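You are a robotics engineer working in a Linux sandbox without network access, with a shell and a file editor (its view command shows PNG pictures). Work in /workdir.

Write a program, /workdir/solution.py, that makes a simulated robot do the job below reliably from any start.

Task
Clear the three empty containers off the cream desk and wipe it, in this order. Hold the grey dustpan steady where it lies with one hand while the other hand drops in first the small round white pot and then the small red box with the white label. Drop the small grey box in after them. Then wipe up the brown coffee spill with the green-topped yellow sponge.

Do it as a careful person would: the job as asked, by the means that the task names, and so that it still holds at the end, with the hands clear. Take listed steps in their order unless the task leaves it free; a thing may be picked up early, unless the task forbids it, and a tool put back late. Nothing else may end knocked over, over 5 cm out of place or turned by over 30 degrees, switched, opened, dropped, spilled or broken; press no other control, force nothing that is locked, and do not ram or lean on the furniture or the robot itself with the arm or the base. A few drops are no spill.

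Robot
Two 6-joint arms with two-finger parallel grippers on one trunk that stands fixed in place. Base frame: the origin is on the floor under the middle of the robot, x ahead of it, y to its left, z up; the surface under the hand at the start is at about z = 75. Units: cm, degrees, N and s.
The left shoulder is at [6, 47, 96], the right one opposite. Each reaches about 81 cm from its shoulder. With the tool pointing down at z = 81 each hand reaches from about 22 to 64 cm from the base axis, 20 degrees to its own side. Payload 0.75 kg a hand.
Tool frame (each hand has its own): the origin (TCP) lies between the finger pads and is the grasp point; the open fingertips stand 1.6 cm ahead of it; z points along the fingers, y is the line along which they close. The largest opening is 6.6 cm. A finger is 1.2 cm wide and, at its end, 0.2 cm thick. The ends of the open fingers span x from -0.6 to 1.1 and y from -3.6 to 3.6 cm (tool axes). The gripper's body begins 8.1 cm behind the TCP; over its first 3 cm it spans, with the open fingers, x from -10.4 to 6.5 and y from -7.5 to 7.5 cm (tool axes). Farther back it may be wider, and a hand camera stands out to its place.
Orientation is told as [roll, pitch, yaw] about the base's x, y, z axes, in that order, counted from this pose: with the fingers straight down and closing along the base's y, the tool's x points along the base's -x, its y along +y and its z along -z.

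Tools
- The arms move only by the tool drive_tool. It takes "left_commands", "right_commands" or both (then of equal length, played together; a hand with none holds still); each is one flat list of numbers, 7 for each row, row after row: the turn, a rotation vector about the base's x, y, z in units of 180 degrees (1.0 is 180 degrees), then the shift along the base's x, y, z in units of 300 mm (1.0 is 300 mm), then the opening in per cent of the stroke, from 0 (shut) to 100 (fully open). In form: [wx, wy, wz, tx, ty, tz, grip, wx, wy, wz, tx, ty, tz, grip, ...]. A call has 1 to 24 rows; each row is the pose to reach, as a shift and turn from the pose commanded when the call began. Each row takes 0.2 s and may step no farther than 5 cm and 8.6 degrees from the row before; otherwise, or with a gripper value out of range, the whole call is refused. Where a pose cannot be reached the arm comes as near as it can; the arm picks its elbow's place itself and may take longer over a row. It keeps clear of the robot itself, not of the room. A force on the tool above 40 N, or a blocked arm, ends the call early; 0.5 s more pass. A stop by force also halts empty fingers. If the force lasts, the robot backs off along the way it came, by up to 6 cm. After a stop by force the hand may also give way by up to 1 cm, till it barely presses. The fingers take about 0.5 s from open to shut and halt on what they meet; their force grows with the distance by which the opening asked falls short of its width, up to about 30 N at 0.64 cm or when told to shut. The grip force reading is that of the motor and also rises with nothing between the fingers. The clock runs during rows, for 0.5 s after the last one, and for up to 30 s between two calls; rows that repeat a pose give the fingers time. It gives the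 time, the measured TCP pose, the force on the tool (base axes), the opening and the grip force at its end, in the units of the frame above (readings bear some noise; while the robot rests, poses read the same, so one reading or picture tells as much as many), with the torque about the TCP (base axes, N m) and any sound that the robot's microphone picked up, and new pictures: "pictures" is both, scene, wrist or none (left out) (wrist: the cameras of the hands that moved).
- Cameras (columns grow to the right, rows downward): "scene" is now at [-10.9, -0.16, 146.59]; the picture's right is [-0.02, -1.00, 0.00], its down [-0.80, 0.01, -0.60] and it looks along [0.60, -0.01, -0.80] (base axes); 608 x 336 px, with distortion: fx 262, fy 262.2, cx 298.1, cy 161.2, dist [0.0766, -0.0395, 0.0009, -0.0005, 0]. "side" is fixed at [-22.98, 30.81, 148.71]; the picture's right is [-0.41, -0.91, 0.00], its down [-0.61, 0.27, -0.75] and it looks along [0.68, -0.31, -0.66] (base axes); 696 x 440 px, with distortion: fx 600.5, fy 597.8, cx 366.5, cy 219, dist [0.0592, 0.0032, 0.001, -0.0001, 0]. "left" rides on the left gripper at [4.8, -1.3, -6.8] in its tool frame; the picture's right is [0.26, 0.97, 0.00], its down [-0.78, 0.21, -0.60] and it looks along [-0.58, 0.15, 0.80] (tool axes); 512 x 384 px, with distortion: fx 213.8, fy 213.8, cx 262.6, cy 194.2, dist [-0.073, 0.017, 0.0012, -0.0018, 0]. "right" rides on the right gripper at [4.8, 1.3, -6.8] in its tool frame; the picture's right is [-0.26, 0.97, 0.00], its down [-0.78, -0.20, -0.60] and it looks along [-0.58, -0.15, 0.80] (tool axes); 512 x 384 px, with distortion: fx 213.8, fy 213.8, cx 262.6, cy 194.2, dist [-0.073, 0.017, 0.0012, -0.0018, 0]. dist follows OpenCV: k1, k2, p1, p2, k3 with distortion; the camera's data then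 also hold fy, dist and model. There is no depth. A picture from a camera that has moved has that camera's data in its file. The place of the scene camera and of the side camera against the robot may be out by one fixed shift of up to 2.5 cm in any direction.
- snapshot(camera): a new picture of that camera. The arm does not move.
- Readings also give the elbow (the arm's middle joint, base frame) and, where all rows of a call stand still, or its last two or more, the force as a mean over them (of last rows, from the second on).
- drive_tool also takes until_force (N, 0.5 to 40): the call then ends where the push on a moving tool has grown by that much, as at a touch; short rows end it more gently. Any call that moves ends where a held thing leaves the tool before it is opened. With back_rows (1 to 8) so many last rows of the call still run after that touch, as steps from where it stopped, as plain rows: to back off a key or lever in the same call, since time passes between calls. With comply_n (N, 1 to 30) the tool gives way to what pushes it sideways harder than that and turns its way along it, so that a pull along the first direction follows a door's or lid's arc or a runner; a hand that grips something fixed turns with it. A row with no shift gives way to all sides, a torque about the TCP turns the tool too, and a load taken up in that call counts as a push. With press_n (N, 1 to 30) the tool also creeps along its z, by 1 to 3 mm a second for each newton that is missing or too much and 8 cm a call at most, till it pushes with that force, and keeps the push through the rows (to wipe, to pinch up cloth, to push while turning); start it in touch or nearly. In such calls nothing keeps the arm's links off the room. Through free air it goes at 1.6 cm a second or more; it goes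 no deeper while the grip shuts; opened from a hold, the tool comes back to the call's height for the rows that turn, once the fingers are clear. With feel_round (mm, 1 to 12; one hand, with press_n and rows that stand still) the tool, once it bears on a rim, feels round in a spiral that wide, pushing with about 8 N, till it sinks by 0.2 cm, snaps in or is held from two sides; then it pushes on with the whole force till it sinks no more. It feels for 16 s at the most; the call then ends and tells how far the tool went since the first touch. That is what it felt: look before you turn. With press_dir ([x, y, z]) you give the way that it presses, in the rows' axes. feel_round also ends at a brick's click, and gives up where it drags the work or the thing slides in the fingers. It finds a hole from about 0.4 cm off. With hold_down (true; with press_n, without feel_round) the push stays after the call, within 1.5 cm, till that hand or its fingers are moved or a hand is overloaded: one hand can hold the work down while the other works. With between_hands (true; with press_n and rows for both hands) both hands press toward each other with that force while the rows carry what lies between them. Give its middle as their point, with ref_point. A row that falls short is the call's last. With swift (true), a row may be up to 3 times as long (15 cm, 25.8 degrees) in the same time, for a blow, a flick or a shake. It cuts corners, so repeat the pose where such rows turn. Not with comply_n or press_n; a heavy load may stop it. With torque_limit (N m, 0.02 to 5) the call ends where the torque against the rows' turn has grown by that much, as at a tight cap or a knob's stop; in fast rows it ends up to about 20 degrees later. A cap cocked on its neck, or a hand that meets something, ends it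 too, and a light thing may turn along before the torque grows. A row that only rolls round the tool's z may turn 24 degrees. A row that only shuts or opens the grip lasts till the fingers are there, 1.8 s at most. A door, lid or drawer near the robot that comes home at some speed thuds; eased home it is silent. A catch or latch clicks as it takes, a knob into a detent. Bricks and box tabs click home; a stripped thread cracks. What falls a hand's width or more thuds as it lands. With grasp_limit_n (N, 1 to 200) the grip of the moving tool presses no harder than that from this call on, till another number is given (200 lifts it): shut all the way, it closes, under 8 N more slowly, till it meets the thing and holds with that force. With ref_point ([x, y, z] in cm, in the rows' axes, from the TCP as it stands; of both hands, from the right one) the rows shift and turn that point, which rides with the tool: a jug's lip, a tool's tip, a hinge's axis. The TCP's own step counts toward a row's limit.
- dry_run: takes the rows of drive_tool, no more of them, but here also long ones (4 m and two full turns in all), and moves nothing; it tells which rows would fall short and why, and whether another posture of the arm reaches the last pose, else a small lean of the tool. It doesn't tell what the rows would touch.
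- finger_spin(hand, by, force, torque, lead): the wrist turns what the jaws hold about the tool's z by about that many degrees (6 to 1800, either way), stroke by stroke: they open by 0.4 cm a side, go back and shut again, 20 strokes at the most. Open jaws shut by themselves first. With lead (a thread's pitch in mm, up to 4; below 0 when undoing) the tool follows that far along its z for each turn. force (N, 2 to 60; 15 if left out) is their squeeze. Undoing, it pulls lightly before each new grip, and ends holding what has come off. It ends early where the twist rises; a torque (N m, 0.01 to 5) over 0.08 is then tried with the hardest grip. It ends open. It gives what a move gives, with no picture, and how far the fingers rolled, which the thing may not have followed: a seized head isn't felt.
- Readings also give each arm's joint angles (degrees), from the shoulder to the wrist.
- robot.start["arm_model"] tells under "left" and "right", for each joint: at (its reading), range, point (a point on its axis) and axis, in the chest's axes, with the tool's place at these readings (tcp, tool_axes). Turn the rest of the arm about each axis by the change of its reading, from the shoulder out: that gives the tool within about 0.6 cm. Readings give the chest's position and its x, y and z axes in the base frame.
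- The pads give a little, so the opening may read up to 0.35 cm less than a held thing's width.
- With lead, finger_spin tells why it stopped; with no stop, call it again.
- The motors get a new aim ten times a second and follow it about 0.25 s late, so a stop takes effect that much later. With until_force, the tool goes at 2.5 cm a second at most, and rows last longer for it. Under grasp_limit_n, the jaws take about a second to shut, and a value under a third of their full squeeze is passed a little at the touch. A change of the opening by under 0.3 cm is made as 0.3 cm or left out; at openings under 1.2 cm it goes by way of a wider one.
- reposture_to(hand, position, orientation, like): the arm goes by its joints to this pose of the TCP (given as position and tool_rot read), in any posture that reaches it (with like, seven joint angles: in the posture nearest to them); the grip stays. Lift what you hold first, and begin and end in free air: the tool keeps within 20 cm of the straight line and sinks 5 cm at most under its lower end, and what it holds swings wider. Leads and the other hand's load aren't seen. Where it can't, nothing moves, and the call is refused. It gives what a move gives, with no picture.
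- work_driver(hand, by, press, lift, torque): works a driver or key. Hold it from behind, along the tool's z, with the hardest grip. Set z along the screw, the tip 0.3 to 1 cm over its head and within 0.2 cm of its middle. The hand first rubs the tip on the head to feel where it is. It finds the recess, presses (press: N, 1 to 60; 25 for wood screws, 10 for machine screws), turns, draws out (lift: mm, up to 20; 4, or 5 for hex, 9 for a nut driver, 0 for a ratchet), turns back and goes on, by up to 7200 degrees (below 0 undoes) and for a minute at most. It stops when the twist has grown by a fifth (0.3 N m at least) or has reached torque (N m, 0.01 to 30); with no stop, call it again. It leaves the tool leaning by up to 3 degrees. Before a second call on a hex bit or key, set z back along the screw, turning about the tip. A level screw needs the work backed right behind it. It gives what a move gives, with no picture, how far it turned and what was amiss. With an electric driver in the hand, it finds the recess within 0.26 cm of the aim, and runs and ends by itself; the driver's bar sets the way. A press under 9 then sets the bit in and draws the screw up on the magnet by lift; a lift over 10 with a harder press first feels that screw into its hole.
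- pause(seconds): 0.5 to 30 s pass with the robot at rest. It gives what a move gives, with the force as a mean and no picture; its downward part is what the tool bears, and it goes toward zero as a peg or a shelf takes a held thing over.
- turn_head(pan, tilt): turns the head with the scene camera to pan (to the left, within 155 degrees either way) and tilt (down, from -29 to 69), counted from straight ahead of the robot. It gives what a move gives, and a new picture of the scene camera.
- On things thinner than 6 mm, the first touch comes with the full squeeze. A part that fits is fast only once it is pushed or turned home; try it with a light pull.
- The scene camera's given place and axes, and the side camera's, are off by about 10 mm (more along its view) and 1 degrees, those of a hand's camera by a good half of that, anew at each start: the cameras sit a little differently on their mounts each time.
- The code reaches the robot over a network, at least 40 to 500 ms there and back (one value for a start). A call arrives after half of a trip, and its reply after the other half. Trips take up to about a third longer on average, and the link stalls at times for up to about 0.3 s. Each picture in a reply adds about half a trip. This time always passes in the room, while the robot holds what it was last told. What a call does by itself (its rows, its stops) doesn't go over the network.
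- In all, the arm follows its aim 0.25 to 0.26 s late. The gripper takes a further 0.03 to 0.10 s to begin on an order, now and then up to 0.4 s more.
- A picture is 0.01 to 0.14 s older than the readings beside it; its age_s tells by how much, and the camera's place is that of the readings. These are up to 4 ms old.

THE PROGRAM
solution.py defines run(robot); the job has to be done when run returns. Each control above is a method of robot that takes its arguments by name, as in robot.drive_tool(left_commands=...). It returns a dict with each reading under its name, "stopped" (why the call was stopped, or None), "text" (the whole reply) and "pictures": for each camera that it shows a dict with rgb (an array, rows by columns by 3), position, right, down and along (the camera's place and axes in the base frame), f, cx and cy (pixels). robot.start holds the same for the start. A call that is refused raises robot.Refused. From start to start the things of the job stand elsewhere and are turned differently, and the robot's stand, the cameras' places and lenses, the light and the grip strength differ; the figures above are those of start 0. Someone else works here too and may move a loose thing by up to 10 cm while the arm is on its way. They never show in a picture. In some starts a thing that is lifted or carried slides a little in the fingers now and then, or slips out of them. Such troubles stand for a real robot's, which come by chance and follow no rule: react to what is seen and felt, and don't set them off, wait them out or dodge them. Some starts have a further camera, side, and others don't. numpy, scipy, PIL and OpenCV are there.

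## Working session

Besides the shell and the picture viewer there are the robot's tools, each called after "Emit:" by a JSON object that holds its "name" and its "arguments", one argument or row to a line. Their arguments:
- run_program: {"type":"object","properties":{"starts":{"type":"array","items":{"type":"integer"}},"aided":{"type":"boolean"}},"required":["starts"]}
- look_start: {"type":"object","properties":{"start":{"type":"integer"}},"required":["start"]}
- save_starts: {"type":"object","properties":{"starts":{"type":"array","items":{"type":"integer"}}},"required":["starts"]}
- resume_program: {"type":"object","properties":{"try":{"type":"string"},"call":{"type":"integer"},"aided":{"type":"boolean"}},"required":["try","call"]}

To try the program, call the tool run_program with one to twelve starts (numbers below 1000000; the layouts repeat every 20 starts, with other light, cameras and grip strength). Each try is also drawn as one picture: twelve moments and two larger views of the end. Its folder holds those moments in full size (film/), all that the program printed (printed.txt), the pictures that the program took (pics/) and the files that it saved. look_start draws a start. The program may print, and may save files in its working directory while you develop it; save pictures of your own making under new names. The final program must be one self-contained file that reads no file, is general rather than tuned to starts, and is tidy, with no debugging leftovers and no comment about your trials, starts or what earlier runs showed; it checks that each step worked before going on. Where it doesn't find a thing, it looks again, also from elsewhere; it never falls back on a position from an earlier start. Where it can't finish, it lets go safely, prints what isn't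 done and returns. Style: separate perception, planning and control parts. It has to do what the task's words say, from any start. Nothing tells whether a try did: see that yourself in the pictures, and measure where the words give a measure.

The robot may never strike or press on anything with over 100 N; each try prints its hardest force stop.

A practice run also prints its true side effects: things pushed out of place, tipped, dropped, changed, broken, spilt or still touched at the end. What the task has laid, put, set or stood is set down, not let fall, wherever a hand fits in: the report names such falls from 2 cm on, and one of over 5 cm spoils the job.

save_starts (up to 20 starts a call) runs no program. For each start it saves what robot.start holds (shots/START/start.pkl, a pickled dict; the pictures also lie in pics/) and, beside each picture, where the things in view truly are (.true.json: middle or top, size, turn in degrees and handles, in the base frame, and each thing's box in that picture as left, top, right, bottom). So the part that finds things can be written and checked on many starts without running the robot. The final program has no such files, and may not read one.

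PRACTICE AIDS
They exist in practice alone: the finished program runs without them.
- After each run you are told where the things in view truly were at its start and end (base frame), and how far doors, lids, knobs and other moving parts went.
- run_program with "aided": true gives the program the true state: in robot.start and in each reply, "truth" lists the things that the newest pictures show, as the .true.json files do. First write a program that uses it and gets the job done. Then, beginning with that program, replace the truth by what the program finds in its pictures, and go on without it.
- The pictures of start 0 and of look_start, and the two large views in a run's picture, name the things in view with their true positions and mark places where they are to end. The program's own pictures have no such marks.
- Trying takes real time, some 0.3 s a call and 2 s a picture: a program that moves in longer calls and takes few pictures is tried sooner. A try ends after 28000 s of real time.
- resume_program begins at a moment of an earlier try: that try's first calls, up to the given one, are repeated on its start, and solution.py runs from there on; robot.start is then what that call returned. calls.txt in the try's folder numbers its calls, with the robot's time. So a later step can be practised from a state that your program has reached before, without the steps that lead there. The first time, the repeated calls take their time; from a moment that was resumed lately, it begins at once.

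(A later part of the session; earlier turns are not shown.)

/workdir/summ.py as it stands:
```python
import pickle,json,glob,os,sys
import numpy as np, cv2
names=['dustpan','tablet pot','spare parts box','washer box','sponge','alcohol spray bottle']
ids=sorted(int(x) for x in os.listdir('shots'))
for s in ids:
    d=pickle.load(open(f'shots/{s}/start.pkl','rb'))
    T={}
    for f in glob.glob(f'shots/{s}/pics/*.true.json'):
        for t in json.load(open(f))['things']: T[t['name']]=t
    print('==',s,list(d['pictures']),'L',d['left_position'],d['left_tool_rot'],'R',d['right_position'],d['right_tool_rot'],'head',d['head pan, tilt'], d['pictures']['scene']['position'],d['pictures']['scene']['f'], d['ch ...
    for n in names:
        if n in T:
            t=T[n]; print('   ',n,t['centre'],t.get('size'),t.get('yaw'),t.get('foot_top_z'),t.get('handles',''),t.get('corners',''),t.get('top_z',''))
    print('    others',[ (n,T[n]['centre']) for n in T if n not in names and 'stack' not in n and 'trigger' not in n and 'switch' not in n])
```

View /workdir/start0/pics/000_side.png

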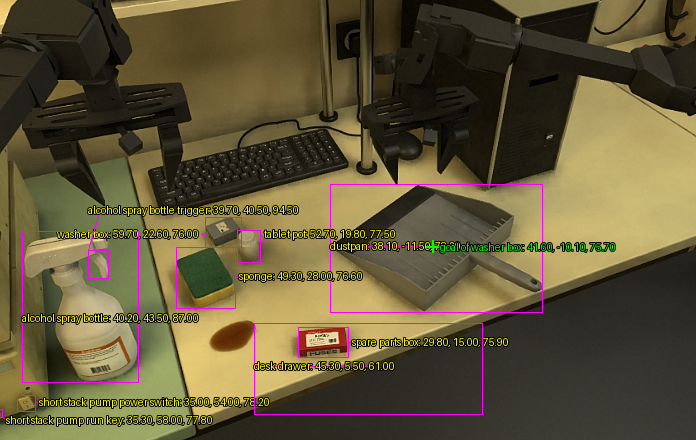

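View /workdir/start0/pics/000_scene.png

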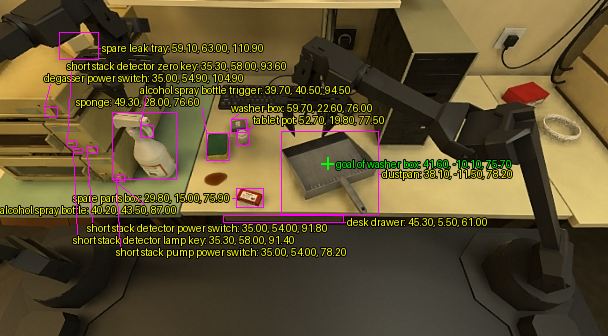

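```bash
cd /workdir && python summ.py; cat dev/fing.py dev/fingfit.py dev/truecam.py; cat runs/002_start0/printed.txt | tail -80; ls runs/002_start0
```

```text
== 0 ['scene', 'right', 'left', 'side'] L [35.09, 33.54, 108.21] [0.3, 0.4, -0.1] R [35.34, -2.4, 99.78] [-0.6, 0.4, 0.0] head [-0.9, 53.2] [-10.9   -0.16 146.59] 262.0 [-0.0, -0.02, 96.01]
    dustpan [38.1, -11.5, 78.2] [34.3, 24.5, 6.4] 22.0 [75.0, 81.4] [[27.2, -16.1, 79.9]]  
    tablet pot [52.7, 19.8, 77.5] [3.4, 3.4, 5.0] 110.0 [75.0, 80.0]   
    spare parts box [29.8, 15.0, 75.9] [7.0, 3.5, 1.8] -107.0 [75.0, 76.8]   
    washer box [59.7, 22.6, 76.0] [4.0, 5.0, 2.0] -170.0 [75.0, 77.0]   
    sponge [49.3, 28.0, 76.6] None None None  [[54.1, 25.6, 75.3], [53.4, 31.5, 75.3], [44.5, 30.4, 76.7], [45.2, 24.4, 75.3]] 78.2
    alcohol spray bottle [40.2, 43.5, 87.0] [9.9, 7.5, 24.0] 80.0 [75.0, 99.0]   
    others [('spare leak tray', [59.1, 63.0, 110.9]), ('desk drawer', [45.3, 5.5, 61.0])]
== 1 ['scene', 'right', 'left', 'side'] L [36.73, 19.99, 102.07] [0.5, 0.5, -0.1] R [27.59, -8.86, 105.58] [-0.6, 0.3, -0.1] head [-3.2, 53.5] [-10.96  -0.53 146.54] 257.9 [-0.02, 0.02, 96.0]
    dustpan [33.8, -19.6, 78.2] [34.3, 24.5, 6.4] 47.0 [75.0, 81.4] [[25.7, -28.3, 79.9]]  
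    tablet pot [58.3, 11.1, 77.5] [3.4, 3.4, 5.0] 70.0 [75.0, 80.0]   
    spare parts box [33.2, 10.7, 75.9] [7.0, 3.5, 1.8] -99.0 [75.0, 76.8]   
    washer box [65.7, 13.7, 76.0] [4.0, 5.0, 2.0] -36.0 [75.0, 77.0]   
    sponge [55.0, 20.4, 76.6] None None None  [[60.3, 21.4, 75.3], [52.0, 24.9, 75.3], [49.7, 19.4, 75.3], [57.9, 15.9, 76.7]] 78.2
    alcohol spray bottle [45.2, 38.5, 87.0] [9.9, 7.5, 24.0] 80.0 [75.0, 99.0]   
    others []
== 3 ['scene', 'right', 'left', 'side'] L [34.6, 23.59, 107.42] [0.5, 0.5, -0.1] R [35.29, -2.73, 99.74] [-0.7, 0.5, 0.1] head [11.6, 54.7] [-11.34   1.92 146.33] 236.4 [-0.01, 0.0, 96.01]
    dustpan [37.2, -5.8, 78.2] [34.3, 24.5, 6.4] 176.0 [75.0, 81.4] [[49.0, -6.6, 79.9]]  
    tablet pot [54.8, 12.4, 77.5] [3.4, 3.4, 5.0] -176.0 [75.0, 80.0]   
    spare parts box [28.1, 15.8, 75.9] [7.0, 3.5, 1.8] -88.0 [75.0, 76.8]   
    washer box [64.7, 20.6, 76.0] [4.0, 5.0, 2.0] -169.0 [75.0, 77.0]   
    sponge [54.0, 20.8, 76.6] None None None  [[59.2, 19.3, 75.3], [57.4, 25.0, 76.7], [48.8, 22.3, 77.9], [50.6, 16.6, 75.3]] 78.2
    alcohol spray bottle [40.2, 38.5, 87.0] [9.9, 7.5, 24.0] 80.0 [75.0, 99.0]   
    others [('desk drawer', [45.3, 0.5, 61.0])]
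== 4 ['scene', 'right', 'left', 'side'] L [37.12, 19.2, 100.03] [0.7, 0.7, -0.1] R [27.2, -10.13, 106.43] [-0.6, 0.3, 0.1] head [-23.9, 50.8] [-11.42  -4.11 146.99] 263.5 [0.02, -0.01, 96.0]
    dustpan [34.8, -13.9, 78.2] [34.3, 24.5, 6.4] -11.0 [75.0, 81.4] [[23.1, -11.7, 79.9]]  
    tablet pot [47.7, 8.1, 77.5] [3.4, 3.4, 5.0] -10.0 [75.0, 80.0]   
    spare parts box [70.0, -9.5, 118.5] [9.0, 7.0, 5.5] -90.0 [115.8, 121.3]   
    washer box [58.9, 1.9, 76.0] [4.0, 5.0, 2.0] 18.0 [75.0, 77.0]   
    sponge [43.8, 20.6, 76.6] None None None  [[49.1, 19.6, 75.3], [46.7, 25.1, 76.7], [38.5, 21.6, 77.9], [40.9, 16.1, 75.3]] 78.2
    alcohol spray bottle [35.2, 33.5, 87.0] [9.9, 7.5, 24.0] 80.0 [75.0, 99.0]   
    others [('printer paper tray', [70.3, 11.5, 117.4]), ('paper pack', [73.3, 11.5, 117.4]), ('yellow duster', [76.7, 30.8, 116.8])]
== 5 ['scene', 'right', 'left', 'side'] L [32.27, 14.51, 102.12] [0.3, 0.4, -0.1] R [28.16, -7.01, 106.04] [-0.6, 0.3, 0.1] head [-10.7, 50.8] [-10.72  -1.88 146.99] 237.0 [0.01, -0.01, 95.99]
    dustpan [37.3, -16.6, 78.2] [34.3, 24.5, 6.4] 169.0 [75.0, 81.4] [[48.9, -19.0, 79.9]]  
    tablet pot [41.1, 11.1, 77.5] [3.4, 3.4, 5.0] -72.0 [75.0, 80.0]   
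    spare parts box [22.9, 8.1, 75.9] [7.0, 3.5, 1.8] 103.0 [75.0, 76.8]   
    washer box [52.4, 3.4, 76.0] [4.0, 5.0, 2.0] -106.0 [75.0, 77.0]   
    sponge [50.8, 12.9, 76.6] None None None  [[54.9, 16.4, 77.9], [49.1, 18.0, 75.3], [46.7, 9.4, 75.3], [52.5, 7.8, 76.7]] 78.2
    alcohol spray bottle [35.2, 33.5, 87.0] [9.9, 7.5, 24.0] 80.0 [75.0, 99.0]   
    others [('printer paper tray', [70.3, 11.5, 117.4])]
== 6 ['scene', 'right', 'left', 'side'] L [40.27, 23.47, 102.35] [0.6, 1.0, 0.3] R [33.97, -9.94, 104.06] [-0.6, 0.5, 0.1] head [-15.9, 59.1] [-12.22  -2.42 145.62] 260.7 [-0.01, -0.0, 95.99]
    dustpan [39.7, -15.9, 78.2] [34.3, 24.5, 6.4] -12.0 [75.0, 81.4] [[28.2, -13.3, 79.9]]  
    tablet pot [42.5, 8.6, 77.5] [3.4, 3.4, 5.0] -20.0 [75.0, 80.0]   
    spare parts box [33.7, 5.5, 75.9] [7.0, 3.5, 1.8] 23.0 [75.0, 76.8]   
    washer box [61.7, 4.3, 76.0] [4.0, 5.0, 2.0] -164.0 [75.0, 77.0]   
    sponge [50.6, 20.5, 76.6] None None None  [[56.0, 20.6, 75.3], [48.5, 25.5, 75.3], [45.2, 20.4, 75.3], [52.7, 15.5, 77.9]] 78.2
    alcohol spray bottle [40.2, 33.5, 87.0] [9.9, 7.5, 24.0] 80.0 [75.0, 99.0]   
    others [('spare leak tray', [59.1, 53.0, 110.9])]
== 7 ['scene', 'right', 'left', 'side'] L [26.36, 12.06, 107.16] [0.5, 0.5, -0.1] R [32.44, -14.16, 99.97] [-0.5, 0.4, 0.1] head [-20.9, 50.8] [-11.21  -3.62 146.99] 238.9 [-0.0, -0.01, 96.0]
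    dustpan [39.8, -16.0, 78.2] [34.3, 24.5, 6.4] -8.0 [75.0, 81.4] [[28.0, -14.3, 79.9]]  
    tablet pot [45.6, 7.5, 77.5] [3.4, 3.4, 5.0] 93.0 [75.0, 80.0]   
    spare parts box [70.0, -9.5, 118.5] [9.0, 7.0, 5.5] -90.0 [115.8, 121.3]   
    washer box [51.9, 6.0, 76.0] [4.0, 5.0, 2.0] 171.0 [75.0, 77.0]   
    sponge [49.9, 21.1, 76.6] None None None  [[53.4, 17.0, 75.3], [52.4, 25.9, 75.3], [46.5, 25.2, 75.3], [47.4, 16.3, 76.7]] 78.2
    alcohol spray bottle [35.2, 33.5, 87.0] [9.9, 7.5, 24.0] 80.0 [75.0, 99.0]   
    others [('computer mouse', [66.0, -28.5, 76.9])]
== 8 ['scene', 'right', 'left', 'side'] L [33.89, 10.31, 104.57] [0.3, 0.5, -0.1] R [37.45, -18.63, 99.97] [-0.5, 0.5, 0.0] head [-23.1, 52.9] [-11.64  -3.85 146.63] 237.7 [-0.0, 0.01, 96.0]
    dustpan [38.4, -21.5, 78.2] [34.3, 24.5, 6.4] -86.0 [75.0, 81.4] [[37.6, -9.7, 79.9]]  
    tablet pot [45.5, 3.7, 77.5] [3.4, 3.4, 5.0] -131.0 [75.0, 80.0]   
    spare parts box [70.0, -14.5, 118.5] [9.0, 7.0, 5.5] -90.0 [115.8, 121.3]   
    washer box [59.9, -4.1, 76.0] [4.0, 5.0, 2.0] 87.0 [75.0, 77.0]   
    sponge [47.4, 14.1, 76.6] None None None  [[52.4, 12.1, 75.3], [47.4, 19.5, 76.7], [42.4, 16.1, 75.3], [47.5, 8.7, 75.3]] 78.2
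    alcohol spray bottle [35.2, 28.5, 87.0] [9.9, 7.5, 24.0] 80.0 [75.0, 99.0]   
    others [('printer paper tray', [70.3, 6.5, 117.4]), ('computer mouse', [66.0, -33.5, 76.9])]
== 9 ['scene', 'right', 'left', 'side'] L [31.42, 15.96, 106.28] [0.4, 0.5, -0.2] R [34.09, -9.67, 99.84] [-0.7, 0.2, 0.0] head [-18.7, 49.2] [-10.85  -3.33 147.28] 238.5 [0.01, -0.0, 96.0]
    dustpan [37.8, -14.3, 78.2] [34.3, 24.5, 6.4] -161.0 [75.0, 81.4] [[49.0, -10.4, 79.9]]  
    tablet pot [37.3, 9.0, 77.5] [3.4, 3.4, 5.0] 169.0 [75.0, 80.0]   
    spare parts box [70.0, -9.5, 118.5] [9.0, 7.0, 5.5] -90.0 [115.8, 121.3]   
    washer box [58.8, 9.9, 76.0] [4.0, 5.0, 2.0] 147.0 [75.0, 77.0]   
    sponge [48.8, 16.2, 76.6] None None None  [[54.1, 17.3, 76.7], [45.8, 20.7, 75.3], [43.5, 15.1, 76.7], [51.8, 11.7, 77.9]] 78.2
    alcohol spray bottle [35.2, 33.5, 87.0] [9.9, 7.5, 24.0] 80.0 [75.0, 99.0]   
    others [('printer paper tray', [70.3, 11.5, 117.4])]
== 10 ['scene', 'right', 'left', 'side'] L [37.09, 19.33, 99.99] [0.4, 0.5, -0.1] R [33.06, -12.71, 103.66] [-0.5, 0.4, 0.0] head [-0.9, 56.1] [-1.1380e+01 -1.4000e-01  1.4609e+02] 281.7 [-0.0, -0.0, 96.01]
    dustpan [37.0, -22.2, 78.2] [34.3, 24.5, 6.4] -10.0 [75.0, 81.4] [[25.3, -20.2, 79.9]]  
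    tablet pot [53.0, 6.1, 77.5] [3.4, 3.4, 5.0] -151.0 [75.0, 80.0]   
    spare parts box [35.9, 2.5, 75.9] [7.0, 3.5, 1.8] 4.0 [75.0, 76.8]   
    washer box [44.8, 5.0, 76.0] [4.0, 5.0, 2.0] 122.0 [75.0, 77.0]   
    sponge [56.3, 15.8, 76.6] None None None  [[61.4, 14.0, 75.3], [56.0, 21.2, 76.7], [51.2, 17.6, 75.3], [56.6, 10.4, 75.3]] 78.2
    alcohol spray bottle [40.2, 33.5, 87.0] [9.9, 7.5, 24.0] 80.0 [75.0, 99.0]   
    others [('spare leak tray', [59.1, 53.0, 110.9])]
== 11 ['scene', 'right', 'left', 'side'] L [33.96, 24.5, 104.24] [0.5, 0.4, -0.1] R [34.63, -7.24, 102.64] [-0.6, 0.4, 0.1] head [3.3, 60.9] [-12.19   0.5  145.36] 252.3 [-0.01, 0.01, 95.99]
    dustpan [44.2, -14.3, 78.2] [34.3, 24.5, 6.4] 169.0 [75.0, 81.4] [[55.8, -16.6, 79.9]]  
    tablet pot [45.7, 8.4, 77.5] [3.4, 3.4, 5.0] -32.0 [75.0, 80.0]   
    spare parts box [38.3, 10.7, 75.9] [7.0, 3.5, 1.8] -128.0 [75.0, 76.8]   
    washer box [62.4, 24.0, 76.0] [4.0, 5.0, 2.0] 104.0 [75.0, 77.0]   
    sponge [52.5, 25.5, 76.6] None None None  [[57.3, 28.0, 75.3], [52.0, 30.9, 77.9], [47.7, 23.0, 76.7], [53.0, 20.1, 75.3]] 78.2
    alcohol spray bottle [40.2, 38.5, 87.0] [9.9, 7.5, 24.0] 80.0 [75.0, 99.0]   
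    others [('spare leak tray', [59.1, 58.0, 110.9])]
== 12 ['scene', 'right', 'left', 'side'] L [26.69, 11.32, 107.64] [0.4, 0.4, -0.2] R [33.96, -10.03, 103.37] [-0.7, 0.4, 0.1] head [-7.9, 59.5] [-12.03  -1.21 145.56] 250.9 [0.0, 0.0, 96.01]
    dustpan [41.0, -15.6, 78.2] [34.3, 24.5, 6.4] 179.0 [75.0, 81.4] [[52.8, -15.7, 79.9]]  
    tablet pot [52.8, 0.8, 77.5] [3.4, 3.4, 5.0] 170.0 [75.0, 80.0]   
    spare parts box [43.7, 6.8, 75.9] [7.0, 3.5, 1.8] -93.0 [75.0, 76.8]   
    washer box [64.1, 12.1, 76.0] [4.0, 5.0, 2.0] 19.0 [75.0, 77.0]   
    sponge [52.8, 19.9, 76.6] None None None  [[56.6, 23.8, 75.3], [50.7, 24.8, 76.7], [49.0, 16.0, 77.9], [54.9, 14.9, 76.7]] 78.2
    alcohol spray bottle [40.2, 33.5, 87.0] [9.9, 7.5, 24.0] 80.0 [75.0, 99.0]   
    others [('desk drawer', [45.3, -4.5, 61.0])]
== 13 ['scene', 'right', 'left', 'side'] L [32.06, 15.01, 104.9] [0.4, 0.5, 0.0] R [33.14, -12.48, 99.95] [-0.5, 0.4, 0.0] head [-13.5, 53.4] [-11.2   -2.28 146.54] 275.7 [-0.0, 0.01, 95.99]
    dustpan [34.3, -16.9, 78.2] [34.3, 24.5, 6.4] -27.0 [75.0, 81.4] [[23.7, -11.6, 79.9]]  
    tablet pot [50.4, 7.4, 77.5] [3.4, 3.4, 5.0] 109.0 [75.0, 80.0]   
    spare parts box [70.0, -9.5, 118.5] [9.0, 7.0, 5.5] -90.0 [115.8, 121.3]   
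    washer box [57.4, 10.1, 76.0] [4.0, 5.0, 2.0] 111.0 [75.0, 77.0]   
    sponge [45.1, 16.0, 76.6] None None None  [[48.5, 11.8, 75.3], [47.6, 20.8, 75.3], [41.7, 20.1, 75.3], [42.6, 11.2, 77.9]] 78.2
    alcohol spray bottle [35.2, 33.5, 87.0] [9.9, 7.5, 24.0] 80.0 [75.0, 99.0]   
    others [('printer paper tray', [70.3, 11.5, 117.4])]
== 14 ['scene', 'right', 'left', 'side'] L [35.86, 21.59, 103.4] [0.5, 0.5, 0.0] R [33.39, -11.68, 102.66] [-0.4, 0.4, 0.0] head [4.5, 55.4] [-11.28   0.74 146.22] 241.1 [-0.0, -0.01, 96.01]
    dustpan [37.0, -21.0, 78.2] [34.3, 24.5, 6.4] 9.0 [75.0, 81.4] [[25.3, -22.9, 79.9]]  
    tablet pot [48.2, 5.8, 77.5] [3.4, 3.4, 5.0] -146.0 [75.0, 80.0]   
    spare parts box [36.8, 0.2, 75.9] [7.0, 3.5, 1.8] -84.0 [75.0, 76.8]   
    washer box [63.3, 17.7, 76.0] [4.0, 5.0, 2.0] 50.0 [75.0, 77.0]   
    sponge [49.6, 16.5, 76.6] None None None  [[53.8, 13.2, 75.3], [51.0, 21.7, 75.3], [45.4, 19.8, 75.3], [48.1, 11.3, 76.7]] 78.2
    alcohol spray bottle [40.2, 33.5, 87.0] [9.9, 7.5, 24.0] 80.0 [75.0, 99.0]   
    others [('spare leak tray', [59.1, 53.0, 110.9])]
== 15 ['scene', 'right', 'left', 'side'] L [36.15, 20.96, 105.05] [0.3, 0.4, -0.1] R [34.07, -9.49, 103.87] [-0.6, 0.5, 0.0] head [-17.4, 57.8] [-12.06  -2.7  145.83] 242.2 [-0.0, 0.0, 95.99]
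    dustpan [43.6, -11.8, 78.2] [34.3, 24.5, 6.4] 157.0 [75.0, 81.4] [[54.5, -16.5, 79.9]]  
    tablet pot [56.4, 13.4, 77.5] [3.4, 3.4, 5.0] -120.0 [75.0, 80.0]   
    spare parts box [33.2, 13.9, 75.9] [7.0, 3.5, 1.8] -11.0 [75.0, 76.8]   
    washer box [67.4, 19.1, 76.0] [4.0, 5.0, 2.0] 148.0 [75.0, 77.0]   
    sponge [59.0, 23.8, 76.6] None None None  [[62.8, 27.6, 75.3], [56.9, 28.7, 75.3], [55.2, 20.0, 76.7], [61.1, 18.8, 75.3]] 78.2
    alcohol spray bottle [45.2, 38.5, 87.0] [9.9, 7.5, 24.0] 80.0 [75.0, 99.0]   
    others []
== 16 ['scene', 'right', 'left', 'side'] L [32.46, 26.44, 111.12] [0.4, 0.4, 0.0] R [34.52, -7.72, 99.86] [-0.7, 0.5, 0.0] head [7.7, 46.3] [-10.     1.45 147.82] 239.1 [-0.0, 0.0, 95.98]
    dustpan [41.5, -11.6, 78.2] [34.3, 24.5, 6.4] 7.0 [75.0, 81.4] [[29.7, -13.1, 79.9]]  
    tablet pot [50.0, 12.9, 77.5] [3.4, 3.4, 5.0] -137.0 [75.0, 80.0]   
    spare parts box [32.0, 16.3, 75.9] [7.0, 3.5, 1.8] 115.0 [75.0, 76.8]   
    washer box [65.0, 14.9, 76.0] [4.0, 5.0, 2.0] 152.0 [75.0, 77.0]   
    sponge [51.7, 28.4, 76.6] None None None  [[57.0, 29.5, 75.3], [52.7, 33.7, 75.3], [46.4, 27.3, 76.7], [50.7, 23.1, 75.3]] 78.2
    alcohol spray bottle [40.2, 43.5, 87.0] [9.9, 7.5, 24.0] 80.0 [75.0, 99.0]   
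    others [('desk drawer', [45.3, 5.5, 61.0]), ('printer paper tray', [75.3, 21.5, 117.4])]
== 17 ['scene', 'right', 'left', 'side'] L [31.56, 16.08, 103.66] [0.4, 0.4, -0.1] R [33.62, -11.02, 99.91] [-0.6, 0.4, 0.1] head [-17.7, 44.3] [-10.17  -3.36 148.21] 238.0 [-0.0, 0.01, 95.98]
    dustpan [41.5, -17.0, 78.2] [34.3, 24.5, 6.4] -155.0 [75.0, 81.4] [[52.3, -11.9, 79.9]]  
    tablet pot [45.6, 7.7, 77.5] [3.4, 3.4, 5.0] -80.0 [75.0, 80.0]   
    spare parts box [31.1, 7.1, 75.9] [7.0, 3.5, 1.8] -56.0 [75.0, 76.8]   
    washer box [62.5, 7.0, 76.0] [4.0, 5.0, 2.0] -17.0 [75.0, 77.0]   
    sponge [49.1, 19.7, 76.6] None None None  [[52.4, 15.5, 76.7], [51.7, 24.4, 75.3], [45.8, 23.9, 76.7], [46.5, 15.0, 77.9]] 78.2
    alcohol spray bottle [40.2, 33.5, 87.0] [9.9, 7.5, 24.0] 80.0 [75.0, 99.0]   
    others [('desk drawer', [45.3, -4.5, 61.0])]
== 18 ['scene', 'right', 'left', 'side'] L [38.49, 29.63, 103.5] [0.2, 0.5, -0.1] R [28.86, -2.47, 105.51] [-0.7, 0.4, 0.1] head [14.1, 50.7] [-10.84   2.48 147.01] 260.7 [-0.01, -0.0, 96.01]
    dustpan [37.0, -7.3, 78.2] [34.3, 24.5, 6.4] 5.0 [75.0, 81.4] [[25.2, -8.4, 79.9]]  
    tablet pot [52.5, 15.4, 77.5] [3.4, 3.4, 5.0] -28.0 [75.0, 80.0]   
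    spare parts box [37.1, 14.6, 75.9] [7.0, 3.5, 1.8] -15.0 [75.0, 76.8]   
    washer box [61.3, 17.7, 76.0] [4.0, 5.0, 2.0] -66.0 [75.0, 77.0]   
    sponge [46.7, 28.0, 76.6] None None None  [[49.9, 32.3, 76.7], [43.9, 32.6, 75.3], [43.5, 23.6, 75.3], [49.5, 23.4, 75.3]] 78.2
    alcohol spray bottle [40.2, 43.5, 87.0] [9.9, 7.5, 24.0] 80.0 [75.0, 99.0]   
    others [('spare leak tray', [59.1, 63.0, 110.9]), ('printer paper tray', [75.3, 21.5, 117.4])]
== 19 ['scene', 'right', 'left', 'side'] L [32.75, 13.59, 106.17] [0.6, 0.4, -0.1] R [31.54, -16.0, 109.01] [-0.4, 0.6, 0.1] head [-16.9, 52.9] [-11.28  -2.86 146.63] 254.6 [-0.0, -0.02, 96.01]
    dustpan [37.4, -20.0, 78.2] [34.3, 24.5, 6.4] -8.0 [75.0, 81.4] [[25.7, -18.3, 79.9]]  
    tablet pot [42.8, 2.7, 77.5] [3.4, 3.4, 5.0] 33.0 [75.0, 80.0]   
    spare parts box [29.7, 5.5, 75.9] [7.0, 3.5, 1.8] 22.0 [75.0, 76.8]   
    washer box [58.4, -0.2, 76.0] [4.0, 5.0, 2.0] 46.0 [75.0, 77.0]   
    sponge [55.6, 18.4, 76.6] None None None  [[60.4, 15.9, 75.3], [56.2, 23.8, 76.7], [50.8, 20.9, 75.3], [55.1, 13.0, 75.3]] 78.2
    alcohol spray bottle [40.2, 33.5, 87.0] [9.9, 7.5, 24.0] 80.0 [75.0, 99.0]   
    others [('printer paper tray', [75.3, 11.5, 117.4])]
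from util import *
from scipy.ndimage import map_coordinates
def tipcorners(rgb,guess,flip):
    """guess: list of (A, dirA, B, dirB) in px. returns lines"""
    g=cv2.GaussianBlur(rgb.astype(np.float32).mean(2),(0,0),0.7)
< truncated lines 158-254 >
...(L):
        if 'left' in r['pictures'] and r['left_opening']>6:
            v=View(r['pictures']['left']); v.hidden=fingermask(v)
            o=truecam(v,poses,init)
            if o is None: continue
            c,m,ns,sd=o
            tool=Pose(np.array(r['left_position']),turn('xyz',r['left_tool_rot'])@FINGERS_DOWN)
            mount=tool.inverse()@v.told; mt=Pose(mount.p+[-.617,-.956,-.02],mount.R)
            tt=v.camera@mt.inverse()
            print(i,'cam',c[:3].round(2),np.degrees(c[3:]).round(1),'sd',sd[:3].max().round(2),np.degrees(sd[3:]).max().round(1),'res %.2f'%m,'| tool base',(tt.p-tool.p).round(2),np.degrees(turn_between(tool.R,tt.R)).round(1),len(ns),np.round(r['left_joint angles'])[[0,1,3,4,5,6]])
            im=r['pictures']['left']['rgb'][:,:,::-1].copy()
            for n in poses:
                if v.camera.inward(poses[n].p)[2]>3: draw(im,Sighting(n,SHAPES[n][0],poses[n],v),1.01)
            ims.append(im[:260])
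    cv2.imwrite('view/a.png',np.vstack([np.hstack([ims[j] for j in k]) for k in((2,4,5),(8,10,12))]))
go left [59.7 22.6 86. ] err [-0.04 -0.04 -0.29] [0.2 0.2 0.1] F [-1.7, 0.4, -8.7] t 30.7 [25.1, 40.7, 0.0, 69.4, -2.3, 50.2, 6.3]
go left [59.7 22.6 81. ] err [0.28 0.08 2.32] [ 0.6 -2.3 -0. ] F [-19.1, 11.5, 0.8] t 32.6 [28.9, 44.7, 0.0, 67.4, -18.0, 51.6, 48.1]
go left [59.7 22.6 81. ] err [-0.23 -0.14  0.04] [0.4 0.1 0.1] F [-18.0, 9.0, 3.4] t 33.6 [28.9, 47.1, 0.0, 66.9, -16.3, 51.5, 47.5]
go left [49.3 28.  86. ] err [ 0.23 -0.17 -1.22] [0.3 0.9 0.3] F [16.5, -8.5, -6.7] t 35.5 [23.7, 32.3, 0.0, 84.2, 0.2, 64.4, 30.9]
go left [49.3 28.  86. ] err [0.03 0.1  0.02] [-0.2  0.2 -0.2] F [16.8, -8.1, -4.3] t 36.5 [23.5, 30.2, 0.0, 85.3, 0.3, 64.6, 30.0]
go left [49.3 28.  81. ] err [0.27 0.02 1.91] [-0.7 -1.6  0.3] F [3.8, -1.5, 5.9] t 37.8 [23.5, 32.4, 0.0, 88.3, 0.0, 57.7, 30.8]
go left [49.3 28.  81. ] err [-0.21  0.07 -0.14] [ 0.2  0.1 -0. ] F [-4.0, 2.1, 5.4] t 38.8 [23.7, 34.8, 0.0, 88.4, -0.1, 57.0, 30.7]
go left [40 18 88] err [-0.03  0.18 -1.85] [1.1 1.9 0.4] F [3.0, -0.6, -8.6] t 41.1 [40.1, 26.7, 0.0, 91.2, 0.5, 64.4, 0.3]
go left [40 18 88] err [ 0.13 -0.06  0.03] [ 0.1  0.  -0.5] F [2.6, -1.5, -8.4] t 42.2 [40.5, 24.3, 0.0, 91.2, -0.1, 64.7, 0.0]
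go left [30 15 86] err [0.11 0.22 0.69] [-0.6  0.1  0.3] F [10.8, -12.2, -3.7] t 43.9 [52.6, 17.1, 0.0, 105.7, 0.5, 56.7, -7.4]
go left [30 15 86] err [-0.04 -0.13  0.67] [-1.1 -0.5 -0.1] F [3.9, -4.6, 1.5] t 44.9 [53.1, 17.1, 0.0, 105.8, 0.3, 56.0, -7.2]
go left [29.8 15.  80. ] err [ 0.04 -0.37  0.81] [-1.1  0.3 -0.2] F [1.5, -3.4, 6.7] t 47.1 [53.2, 24.2, 0.0, 107.9, 1.2, 47.2, -54.8]
go left [29.8 15.  80. ] err [ 0.14  0.09 -0.12] [ 0.1 -0.1 -0.1] F [0.5, -0.5, 4.5] t 48.2 [53.2, 25.3, 0.0, 108.4, -0.3, 46.3, -53.7]
go left [34 12 92] err [-0.44  0.18 -1.96] [ 2.2  1.3 -0.5] F [-2.8, 2.5, -7.9] t 51.1 [51.8, 23.6, 0.0, 88.2, -0.4, 70.8, 11.4]
go left [34 12 92] err [ 0.06  0.14 -0.18] [0.2 0.2 0.4] F [0.0, -1.8, -7.1] t 52.2 [51.1, 21.6, 0.0, 87.7, 0.1, 71.1, 11.5]
go left [40 -3 92] err [0.23 0.04 1.31] [-1.4 -0.5  0.2] F [-10.6, 18.2, -1.6] t 54.3 [56.2, 39.1, 0.0, 57.9, -2.0, 61.8, 7.0]
go left [40 -3 92] err [ 0.14 -0.22  0.33] [-0.7 -0.3 -0.2] F [-7.7, 13.6, -0.4] t 55.3 [56.5, 40.3, 0.0, 57.4, -2.4, 61.7, 7.1]
go left [41 -8 86] err [-0.12  0.15 -0.64] [0.9 0.5 0. ] F [-11.4, 20.4, 1.3] t 56.8 [58.1, 48.9, 0.0, 57.3, -2.3, 44.9, 4.3]
go left [41 -8 86] err [-0.1  -0.09 -0.49] [0.3 0.  0.1] F [-6.5, 12.5, -0.8] t 57.8 [58.2, 48.9, 0.0, 57.3, -2.6, 44.2, 4.6]
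go left [40 12 95] err [ 0.29 -0.58 -0.56] [ 0.3 -0.2 -0.4] F [14.7, -17.1, -0.3] t 60.2 [46.2, 29.3, 0.0, 70.0, -0.4, 80.9, 15.8]
0.1 [40.25, 11.59, 94.56] [0.5, 0.1, -30.3] [14.9, -17.9, 0.3]
0.1 [40.27, 11.65, 94.57] [0.5, 0.1, -30.2] [14.0, -14.9, 0.2]
0.1 [40.11, 12.01, 94.57] [0.5, 0.4, -30.1] [14.1, -17.0, 0.6]
0.1 [40.15, 12.06, 94.59] [0.5, 0.4, -30.1] [14.4, -14.8, 0.5]
0.1 [40.2, 12.21, 94.62] [0.5, 0.5, -30.1] [15.7, -18.0, 1.9]
0.1 [40.15, 12.27, 94.65] [0.5, 0.5, -30.1] [16.0, -17.1, 1.6]
0.1 [40.12, 12.35, 94.6] [0.5, 0.5, -30.1] [13.2, -15.4, 0.6]
0.1 [40.07, 12.42, 94.63] [0.5, 0.5, -30.2] [16.1, -17.6, 1.6]
-0.1 [40.08, 12.43, 94.62] [0.5, 0.4, -30.1] [15.9, -16.6, 2.4]
-0.1 [40.08, 12.43, 94.64] [0.5, 0.4, -30.1] [5.4, -5.8, -2.2]
-0.1 [40.08, 12.42, 94.68] [0.5, 0.4, -30.1] [-1.3, 1.4, -5.0]
-0.1 [40.05, 12.36, 94.72] [0.5, 0.3, -30.2] [-1.7, 3.7, -7.1]
-0.1 [40.11, 12.25, 94.91] [0.4, 0.1, -30.2] [-4.6, 5.3, -6.7]
-0.1 [40.1, 12.17, 95.01] [0.4, -0.1, -30.2] [-4.1, 6.4, -7.3]
-0.1 [40.18, 12.09, 95.15] [0.3, -0.3, -30.1] [-6.8, 7.6, -6.7]
-0.1 [40.18, 11.97, 95.28] [0.3, -0.5, -30.1] [-7.5, 9.4, -6.4]
-0.1 [40.17, 11.86, 95.44] [0.2, -0.6, -30.1] [-8.0, 10.2, -5.7]
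-0.1 [40.18, 11.74, 95.53] [0.1, -0.8, -30.1] [-9.6, 11.3, -6.1]
0.2 [40.09, 11.72, 95.59] [0.2, -0.7, -30.1] [-8.5, 9.0, -6.9]
0.2 [40.1, 11.69, 95.81] [0.2, -0.6, -30.1] [-8.6, 10.4, -6.2]
0.2 [40.1, 11.69, 95.95] [0.2, -0.6, -30.1] [-9.8, 8.6, -6.5]
0.2 [40.14, 11.63, 96.25] [0.2, -0.7, -30.1] [-5.8, 6.7, -4.2]
0.2 [40.12, 11.63, 96.42] [0.2, -0.6, -30.1] [-9.5, 9.2, -7.1]
0.2 [40.1, 11.65, 96.53] [0.2, -0.5, -30.1] [-9.5, 9.6, -6.4]
-0.2 [40.11, 11.64, 96.55] [0.2, -0.6, -30.1] [0.5, 1.3, 0.6]
-0.2 [40.16, 11.59, 96.55] [0.2, -0.8, -30.1] [4.4, -4.9, 3.7]
-0.2 [40.18, 11.54, 96.44] [0.1, -0.9, -30.1] [7.5, -7.6, 5.8]
-0.2 [40.17, 11.57, 96.27] [0.1, -0.9, -30.1] [7.6, -8.0, 5.8]
-0.2 [40.15, 11.6, 96.06] [0.1, -0.9, -30.1] [8.3, -7.6, 5.7]
-0.2 [40.16, 11.57, 95.98] [0.1, -1.0, -30.1] [5.6, -6.3, 4.9]
-0.2 [40.2, 11.57, 95.85] [0.0, -1.1, -30.1] [4.8, -6.8, 5.5]
-0.2 [40.23, 11.54, 95.81] [0.0, -1.2, -30.1] [5.8, -5.3, 5.7]
75 4.99 0.0
50 3.31 0.1
25 1.71 0.0
0 0.0 23.7
100 6.61 0.1
{'stopped': None, 'text': 'left hand would fall short: row 1 (row 1: the arm is stretched; short by 24.6 cm and 0.0 degrees; no clear posture reaches the last pose from here)', 'left hand would fall short': 'row 1 (row 1: the arm is stretched; short by 24.6 cm and 0.0 degrees; no clear posture reaches the last pose from here)', 'truth': [{'name': 'dustpan', 'centre': [38.1, -11.5, 78.2], 'size': [34.3, 24.5, 6.4], 'yaw': 22.0, 'tilt': 0, 'foot_top_z': [75.0, 81.4], 'handles': [[27.2, -16.1, 79.9]]}, {'name': 'tablet pot', 'centre': [52.7, 19.8, 77.5], 'size': [3.4, 3.4, 5.0], 'yaw': 110.0, 'tilt': 0, 'foot_top_z': [75.0, 80.0]}, {'name': 'spare parts box', 'centre': [29.8, 15.0, 75.9], 'size': [7.0, 3.5, 1.8], 'yaw': -107.0, 'tilt': 0, 'foot_top_z': [75.0, 76.8]}, {'name': 'washer box', 'centre':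 [59.7, 22.6, 76.0], 'size': [4.0, 5.0, 2.0], 'yaw': -170.0, 'tilt': 0, 'foot_top_z': [75.0, 77.0]}, {'name': 'sponge', 'centre': [49.3, 28.0, 76.6], 'corners': [[54.1, 25.6, 75.3], [53.4, 31.5, 75.3], [44.5, 30.4, 76.7], [45.2, 24.4, 75.3]], 'top_z': 78.2}, {'name': 'alcohol spray bottle trigger', 'centre': [39.7, 40.5, 94.5], 'handles': [[39.6, 39.8, 94.0]], 'moves': 'turns', 'axis': [0.98, -0.17, 0.0], 'pivot': [39.7, 40.9, 96.8], 'now': -0.0, 'shut_open': [0.0, 20.0]}, {'name': 'computer power key', 'centre': [50.9, -39.5, 85.0], 'handles': [[50.6, -39.5, 85.0]], 'moves': 'slides', 'axis': [1.0, 0.0, 0.0], 'now': -0.0, 'shut_open': [0.0, 0.3]}, {'name': 'alcohol spray bottle', 'centre': [40.2, 43.5, 87.0], 'size': [9.9, 7.5, 24.0], 'yaw': 80.0, 'tilt': 0, 'foot_top_z': [75.0, 99.0]}, {'name': 'desk drawer', 'centre': [45.3, 5.5, 61.0], 'handles': [[30.0, 5.5, 67.6]], 'moves': 'slides', 'axis': [-1.0, 0.0, 0.0], 'now': 0.0, 'shut_open': [0.0, 30.0]}, {'name': 'keyboard', 'centre': [76.0, 13.0, 76.3], 'size': [38.0, 13.5, 2.6], 'yaw': -90.0, 'tilt': 0, 'foot_top_z': [75.0, 77.6]}, {'name': 'printer paper tray', 'centre': [75.3, 21.5, 117.4], 'handles': [[65.7, 21.5, 119.1]], 'moves': 'slides', 'axis': [-1.0, 0.0, 0.0], 'now': 0.0, 'shut_open': [0.0, 17.0]}, {'name': 'short stack detector power switch', 'centre': [35.0, 54.0, 91.8], 'handles': [[34.7, 54.0, 91.1]], 'moves': 'turns', 'axis': [0.0, -1.0, 0.0], 'pivot': [35.2, 54.0, 91.8], 'now': -7.0, 'shut_open': [-7.0, 7.0]}, {'name': 'spare parts box', 'centre': [75.0, 0.5, 118.5], 'size': [9.0, 7.0, 5.5], 'yaw': -90.0, 'tilt': 0, 'foot_top_z': [115.8, 121.3]}, {'name': 'computer', 'centre': [71.0, -35.5, 92.6], 'size': [16.2, 40.3, 35.3], 'yaw': -90.0, 'tilt': 0, 'foot_top_z': [75.0, 110.3]}, {'name': 'degasser power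 switch', 'centre': [35.0, 54.9, 104.9], 'handles': [[34.7, 54.9, 104.2]], 'moves': 'turns', 'axis': [0.0, -1.0, 0.0], 'pivot': [35.2, 54.9, 104.9], 'now': -7.0, 'shut_open': [-7.0, 7.0]}], 'pictures': {}}
{'stopped': None, 'text': "left hand would fall short: row 1 (row 1: the arm would meet the robot's body; short by 8.8 cm and 0.0 degrees; no clear posture reaches the last pose from here)", 'left hand would fall short': "row 1 (row 1: the arm would meet the robot's body; short by 8.8 cm and 0.0 degrees; no clear posture reaches the last pose from here)", 'truth': [{'name': 'dustpan', 'centre': [38.1, -11.5, 78.2], 'size': [34.3, 24.5, 6.4], 'yaw': 22.0, 'tilt': 0, 'foot_top_z': [75.0, 81.4], 'handles': [[27.2, -16.1, 79.9]]}, {'name': 'tablet pot', 'centre': [52.7, 19.8, 77.5], 'size': [3.4, 3.4, 5.0], 'yaw': 110.0, 'tilt': 0, 'foot_top_z': [75.0, 80.0]}, {'name': 'spare parts box', 'centre': [29.8, 15.0, 75.9], 'size': [7.0, 3.5, 1.8], 'yaw': -107.0, 'tilt': 0, 'foot_top_z': [75.0, 76.8]}, {'name': 'washer box', 'centre': [59.7, 22.6, 76.0], 'size': [4.0, 5.0, 2.0], 'yaw': -170.0, 'tilt': 0, 'foot_top_z': [75.0, 77.0]}, {'name': 'sponge', 'centre': [49.3, 28.0, 76.6], 'corners': [[54.1, 25.6, 75.3], [53.4, 31.5, 75.3], [44.5, 30.4, 76.7], [45.2, 24.4, 75.3]], 'top_z': 78.2}, {'name': 'alcohol spray bottle trigger', 'centre': [39.7, 40.5, 94.5], 'handles': [[39.6, 39.8, 94.0]], 'moves': 'turns', 'axis': [0.98, -0.17, 0.0], 'pivot': [39.7, 40.9, 96.8], 'now': -0.0, 'shut_open': [0.0, 20.0]}, {'name': 'computer power key', 'centre': [50.9, -39.5, 85.0], 'handles': [[50.6, -39.5, 85.0]], 'moves': 'slides', 'axis': [1.0, 0.0, 0.0], 'now': -0.0, 'shut_open': [0.0, 0.3]}, {'name': 'alcohol spray bottle', 'centre': [40.2, 43.5, 87.0], 'size': [9.9, 7.5, 24.0], 'yaw': 80.0, 'tilt':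 0, 'foot_top_z': [75.0, 99.0]}, {'name': 'desk drawer', 'centre': [45.3, 5.5, 61.0], 'handles': [[30.0, 5.5, 67.6]], 'moves': 'slides', 'axis': [-1.0, 0.0, 0.0], 'now': 0.0, 'shut_open': [0.0, 30.0]}, {'name': 'keyboard', 'centre': [76.0, 13.0, 76.3], 'size': [38.0, 13.5, 2.6], 'yaw': -90.0, 'tilt': 0, 'foot_top_z': [75.0, 77.6]}, {'name': 'printer paper tray', 'centre': [75.3, 21.5, 117.4], 'handles': [[65.7, 21.5, 119.1]], 'moves': 'slides', 'axis': [-1.0, 0.0, 0.0], 'now': 0.0, 'shut_open': [0.0, 17.0]}, {'name': 'short stack detector power switch', 'centre': [35.0, 54.0, 91.8], 'handles': [[34.7, 54.0, 91.1]], 'moves': 'turns', 'axis': [0.0, -1.0, 0.0], 'pivot': [35.2, 54.0, 91.8], 'now': -7.0, 'shut_open': [-7.0, 7.0]}, {'name': 'spare parts box', 'centre': [75.0, 0.5, 118.5], 'size': [9.0, 7.0, 5.5], 'yaw': -90.0, 'tilt': 0, 'foot_top_z': [115.8, 121.3]}, {'name': 'computer', 'centre': [71.0, -35.5, 92.6], 'size': [16.2, 40.3, 35.3], 'yaw': -90.0, 'tilt': 0, 'foot_top_z': [75.0, 110.3]}, {'name': 'degasser power switch', 'centre': [35.0, 54.9, 104.9], 'handles': [[34.7, 54.9, 104.2]], 'moves': 'turns', 'axis': [0.0, -1.0, 0.0], 'pivot': [35.2, 54.9, 104.9], 'now': -7.0, 'shut_open': [-7.0, 7.0]}], 'pictures': {}}
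{'stopped': None, 'text': 'left hand would fall short: row 1 (row 1: the arm is stretched; short by 31.8 cm and 0.0 degrees; no clear posture reaches the last pose from here)', 'left hand would fall short': 'row 1 (row 1: the arm is stretched; short by 31.8 cm and 0.0 degrees; no clear posture reaches the last pose from here)', 'truth': [{'name': 'dustpan', 'centre': [38.1, -11.5, 78.2], 'size': [34.3, 24.5, 6.4], 'yaw': 22.0, 'tilt': 0, 'foot_top_z': [75.0, 81.4], 'handles': [[27.2, -16.1, 79.9]]}, {'name': 'tablet pot', 'centre': [52.7, 19.8, 77.5], 'size': [3.4, 3.4, 5.0], 'yaw': 110.0, 'tilt': 0, 'foot_top_z': [75.0, 80.0]}, {'name': 'spare parts box', 'centre': [29.8, 15.0, 75.9], 'size': [7.0, 3.5, 1.8], 'yaw': -107.0, 'tilt': 0, 'foot_top_z': [75.0, 76.8]}, {'name': 'washer box', 'centre': [59.7, 22.6, 76.0], 'size': [4.0, 5.0, 2.0], 'yaw': -170.0, 'tilt': 0, 'foot_top_z': [75.0, 77.0]}, {'name': 'sponge', 'centre': [49.3, 28.0, 76.6], 'corners': [[54.1, 25.6, 75.3], [53.4, 31.5, 75.3], [44.5, 30.4, 76.7], [45.2, 24.4, 75.3]], 'top_z': 78.2}, {'name': 'alcohol spray bottle trigger', 'centre': [39.7, 40.5, 94.5], 'handles': [[39.6, 39.8, 94.0]], 'moves': 'turns', 'axis': [0.98, -0.17, 0.0], 'pivot': [39.7, 40.9, 96.8], 'now': -0.0, 'shut_open': [0.0, 20.0]}, {'name': 'computer power key', 'centre': [50.9, -39.5, 85.0], 'handles': [[50.6, -39.5, 85.0]], 'moves': 'slides', 'axis': [1.0, 0.0, 0.0], 'now': -0.0, 'shut_open': [0.0, 0.3]}, {'name': 'alcohol spray bottle', 'centre': [40.2, 43.5, 87.0], 'size': [9.9, 7.5, 24.0], 'yaw': 80.0, 'tilt': 0, 'foot_top_z': [75.0, 99.0]}, {'name': 'desk drawer', 'centre': [45.3, 5.5, 61.0], 'handles': [[30.0, 5.5, 67.6]], 'moves': 'slides', 'axis': [-1.0, 0.0, 0.0], 'now': 0.0, 'shut_open': [0.0, 30.0]}, {'name': 'keyboard', 'centre':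 [76.0, 13.0, 76.3], 'size': [38.0, 13.5, 2.6], 'yaw': -90.0, 'tilt': 0, 'foot_top_z': [75.0, 77.6]}, {'name': 'printer paper tray', 'centre': [75.3, 21.5, 117.4], 'handles': [[65.7, 21.5, 119.1]], 'moves': 'slides', 'axis': [-1.0, 0.0, 0.0], 'now': 0.0, 'shut_open': [0.0, 17.0]}, {'name': 'short stack detector power switch', 'centre': [35.0, 54.0, 91.8], 'handles': [[34.7, 54.0, 91.1]], 'moves': 'turns', 'axis': [0.0, -1.0, 0.0], 'pivot': [35.2, 54.0, 91.8], 'now': -7.0, 'shut_open': [-7.0, 7.0]}, {'name': 'spare parts box', 'centre': [75.0, 0.5, 118.5], 'size': [9.0, 7.0, 5.5], 'yaw': -90.0, 'tilt': 0, 'foot_top_z': [115.8, 121.3]}, {'name': 'computer', 'centre': [71.0, -35.5, 92.6], 'size': [16.2, 40.3, 35.3], 'yaw': -90.0, 'tilt': 0, 'foot_top_z': [75.0, 110.3]}, {'name': 'degasser power switch', 'centre': [35.0, 54.9, 104.9], 'handles': [[34.7, 54.9, 104.2]], 'moves': 'turns', 'axis': [0.0, -1.0, 0.0], 'pivot': [35.2, 54.9, 104.9], 'now': -7.0, 'shut_open': [-7.0, 7.0]}], 'pictures': {}}
t: 100.9
left_position: [40.21, 11.53, 95.7]
left_tool_rot: [0.1, -1.1, -30.1]
left_force: [-0.8, 1.7, 1.4]
left_torque: [-0.06, -0.02, -0.02]
left_opening: 6.61
left_grip_force: 0.2
left_joint angles: [46.2, 27.7, 0.0, 70.3, -0.3, 81.1, 16.0]
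left_elbow: [19.31, 33.08, 119.82]
right_position: [30.2, -30.15, 108.79]
right_tool_rot: [1.3, 0.2, 30.0]
right_force: [0.3, -0.3, 0.7]
right_torque: [0.04, 0.01, -0.01]
right_opening: 6.61
right_grip_force: 0.1
right_joint angles: [34.0, -12.0, 0.0, 97.8, 1.3, 94.3, 4.0]
right_elbow: [5.7, -47.2, 126.61]
chest position: [-0.0, -0.02, 96.01]
chest axes: [[1.0, 0.0, 0.0], [0.0, 1.0, 0.0], [0.0, 0.0, 1.0]]
head pan, tilt: [0.0, 55.1]
calls.txt
film
film.png
log.pkl
pics
printed.txt
solution.py
```

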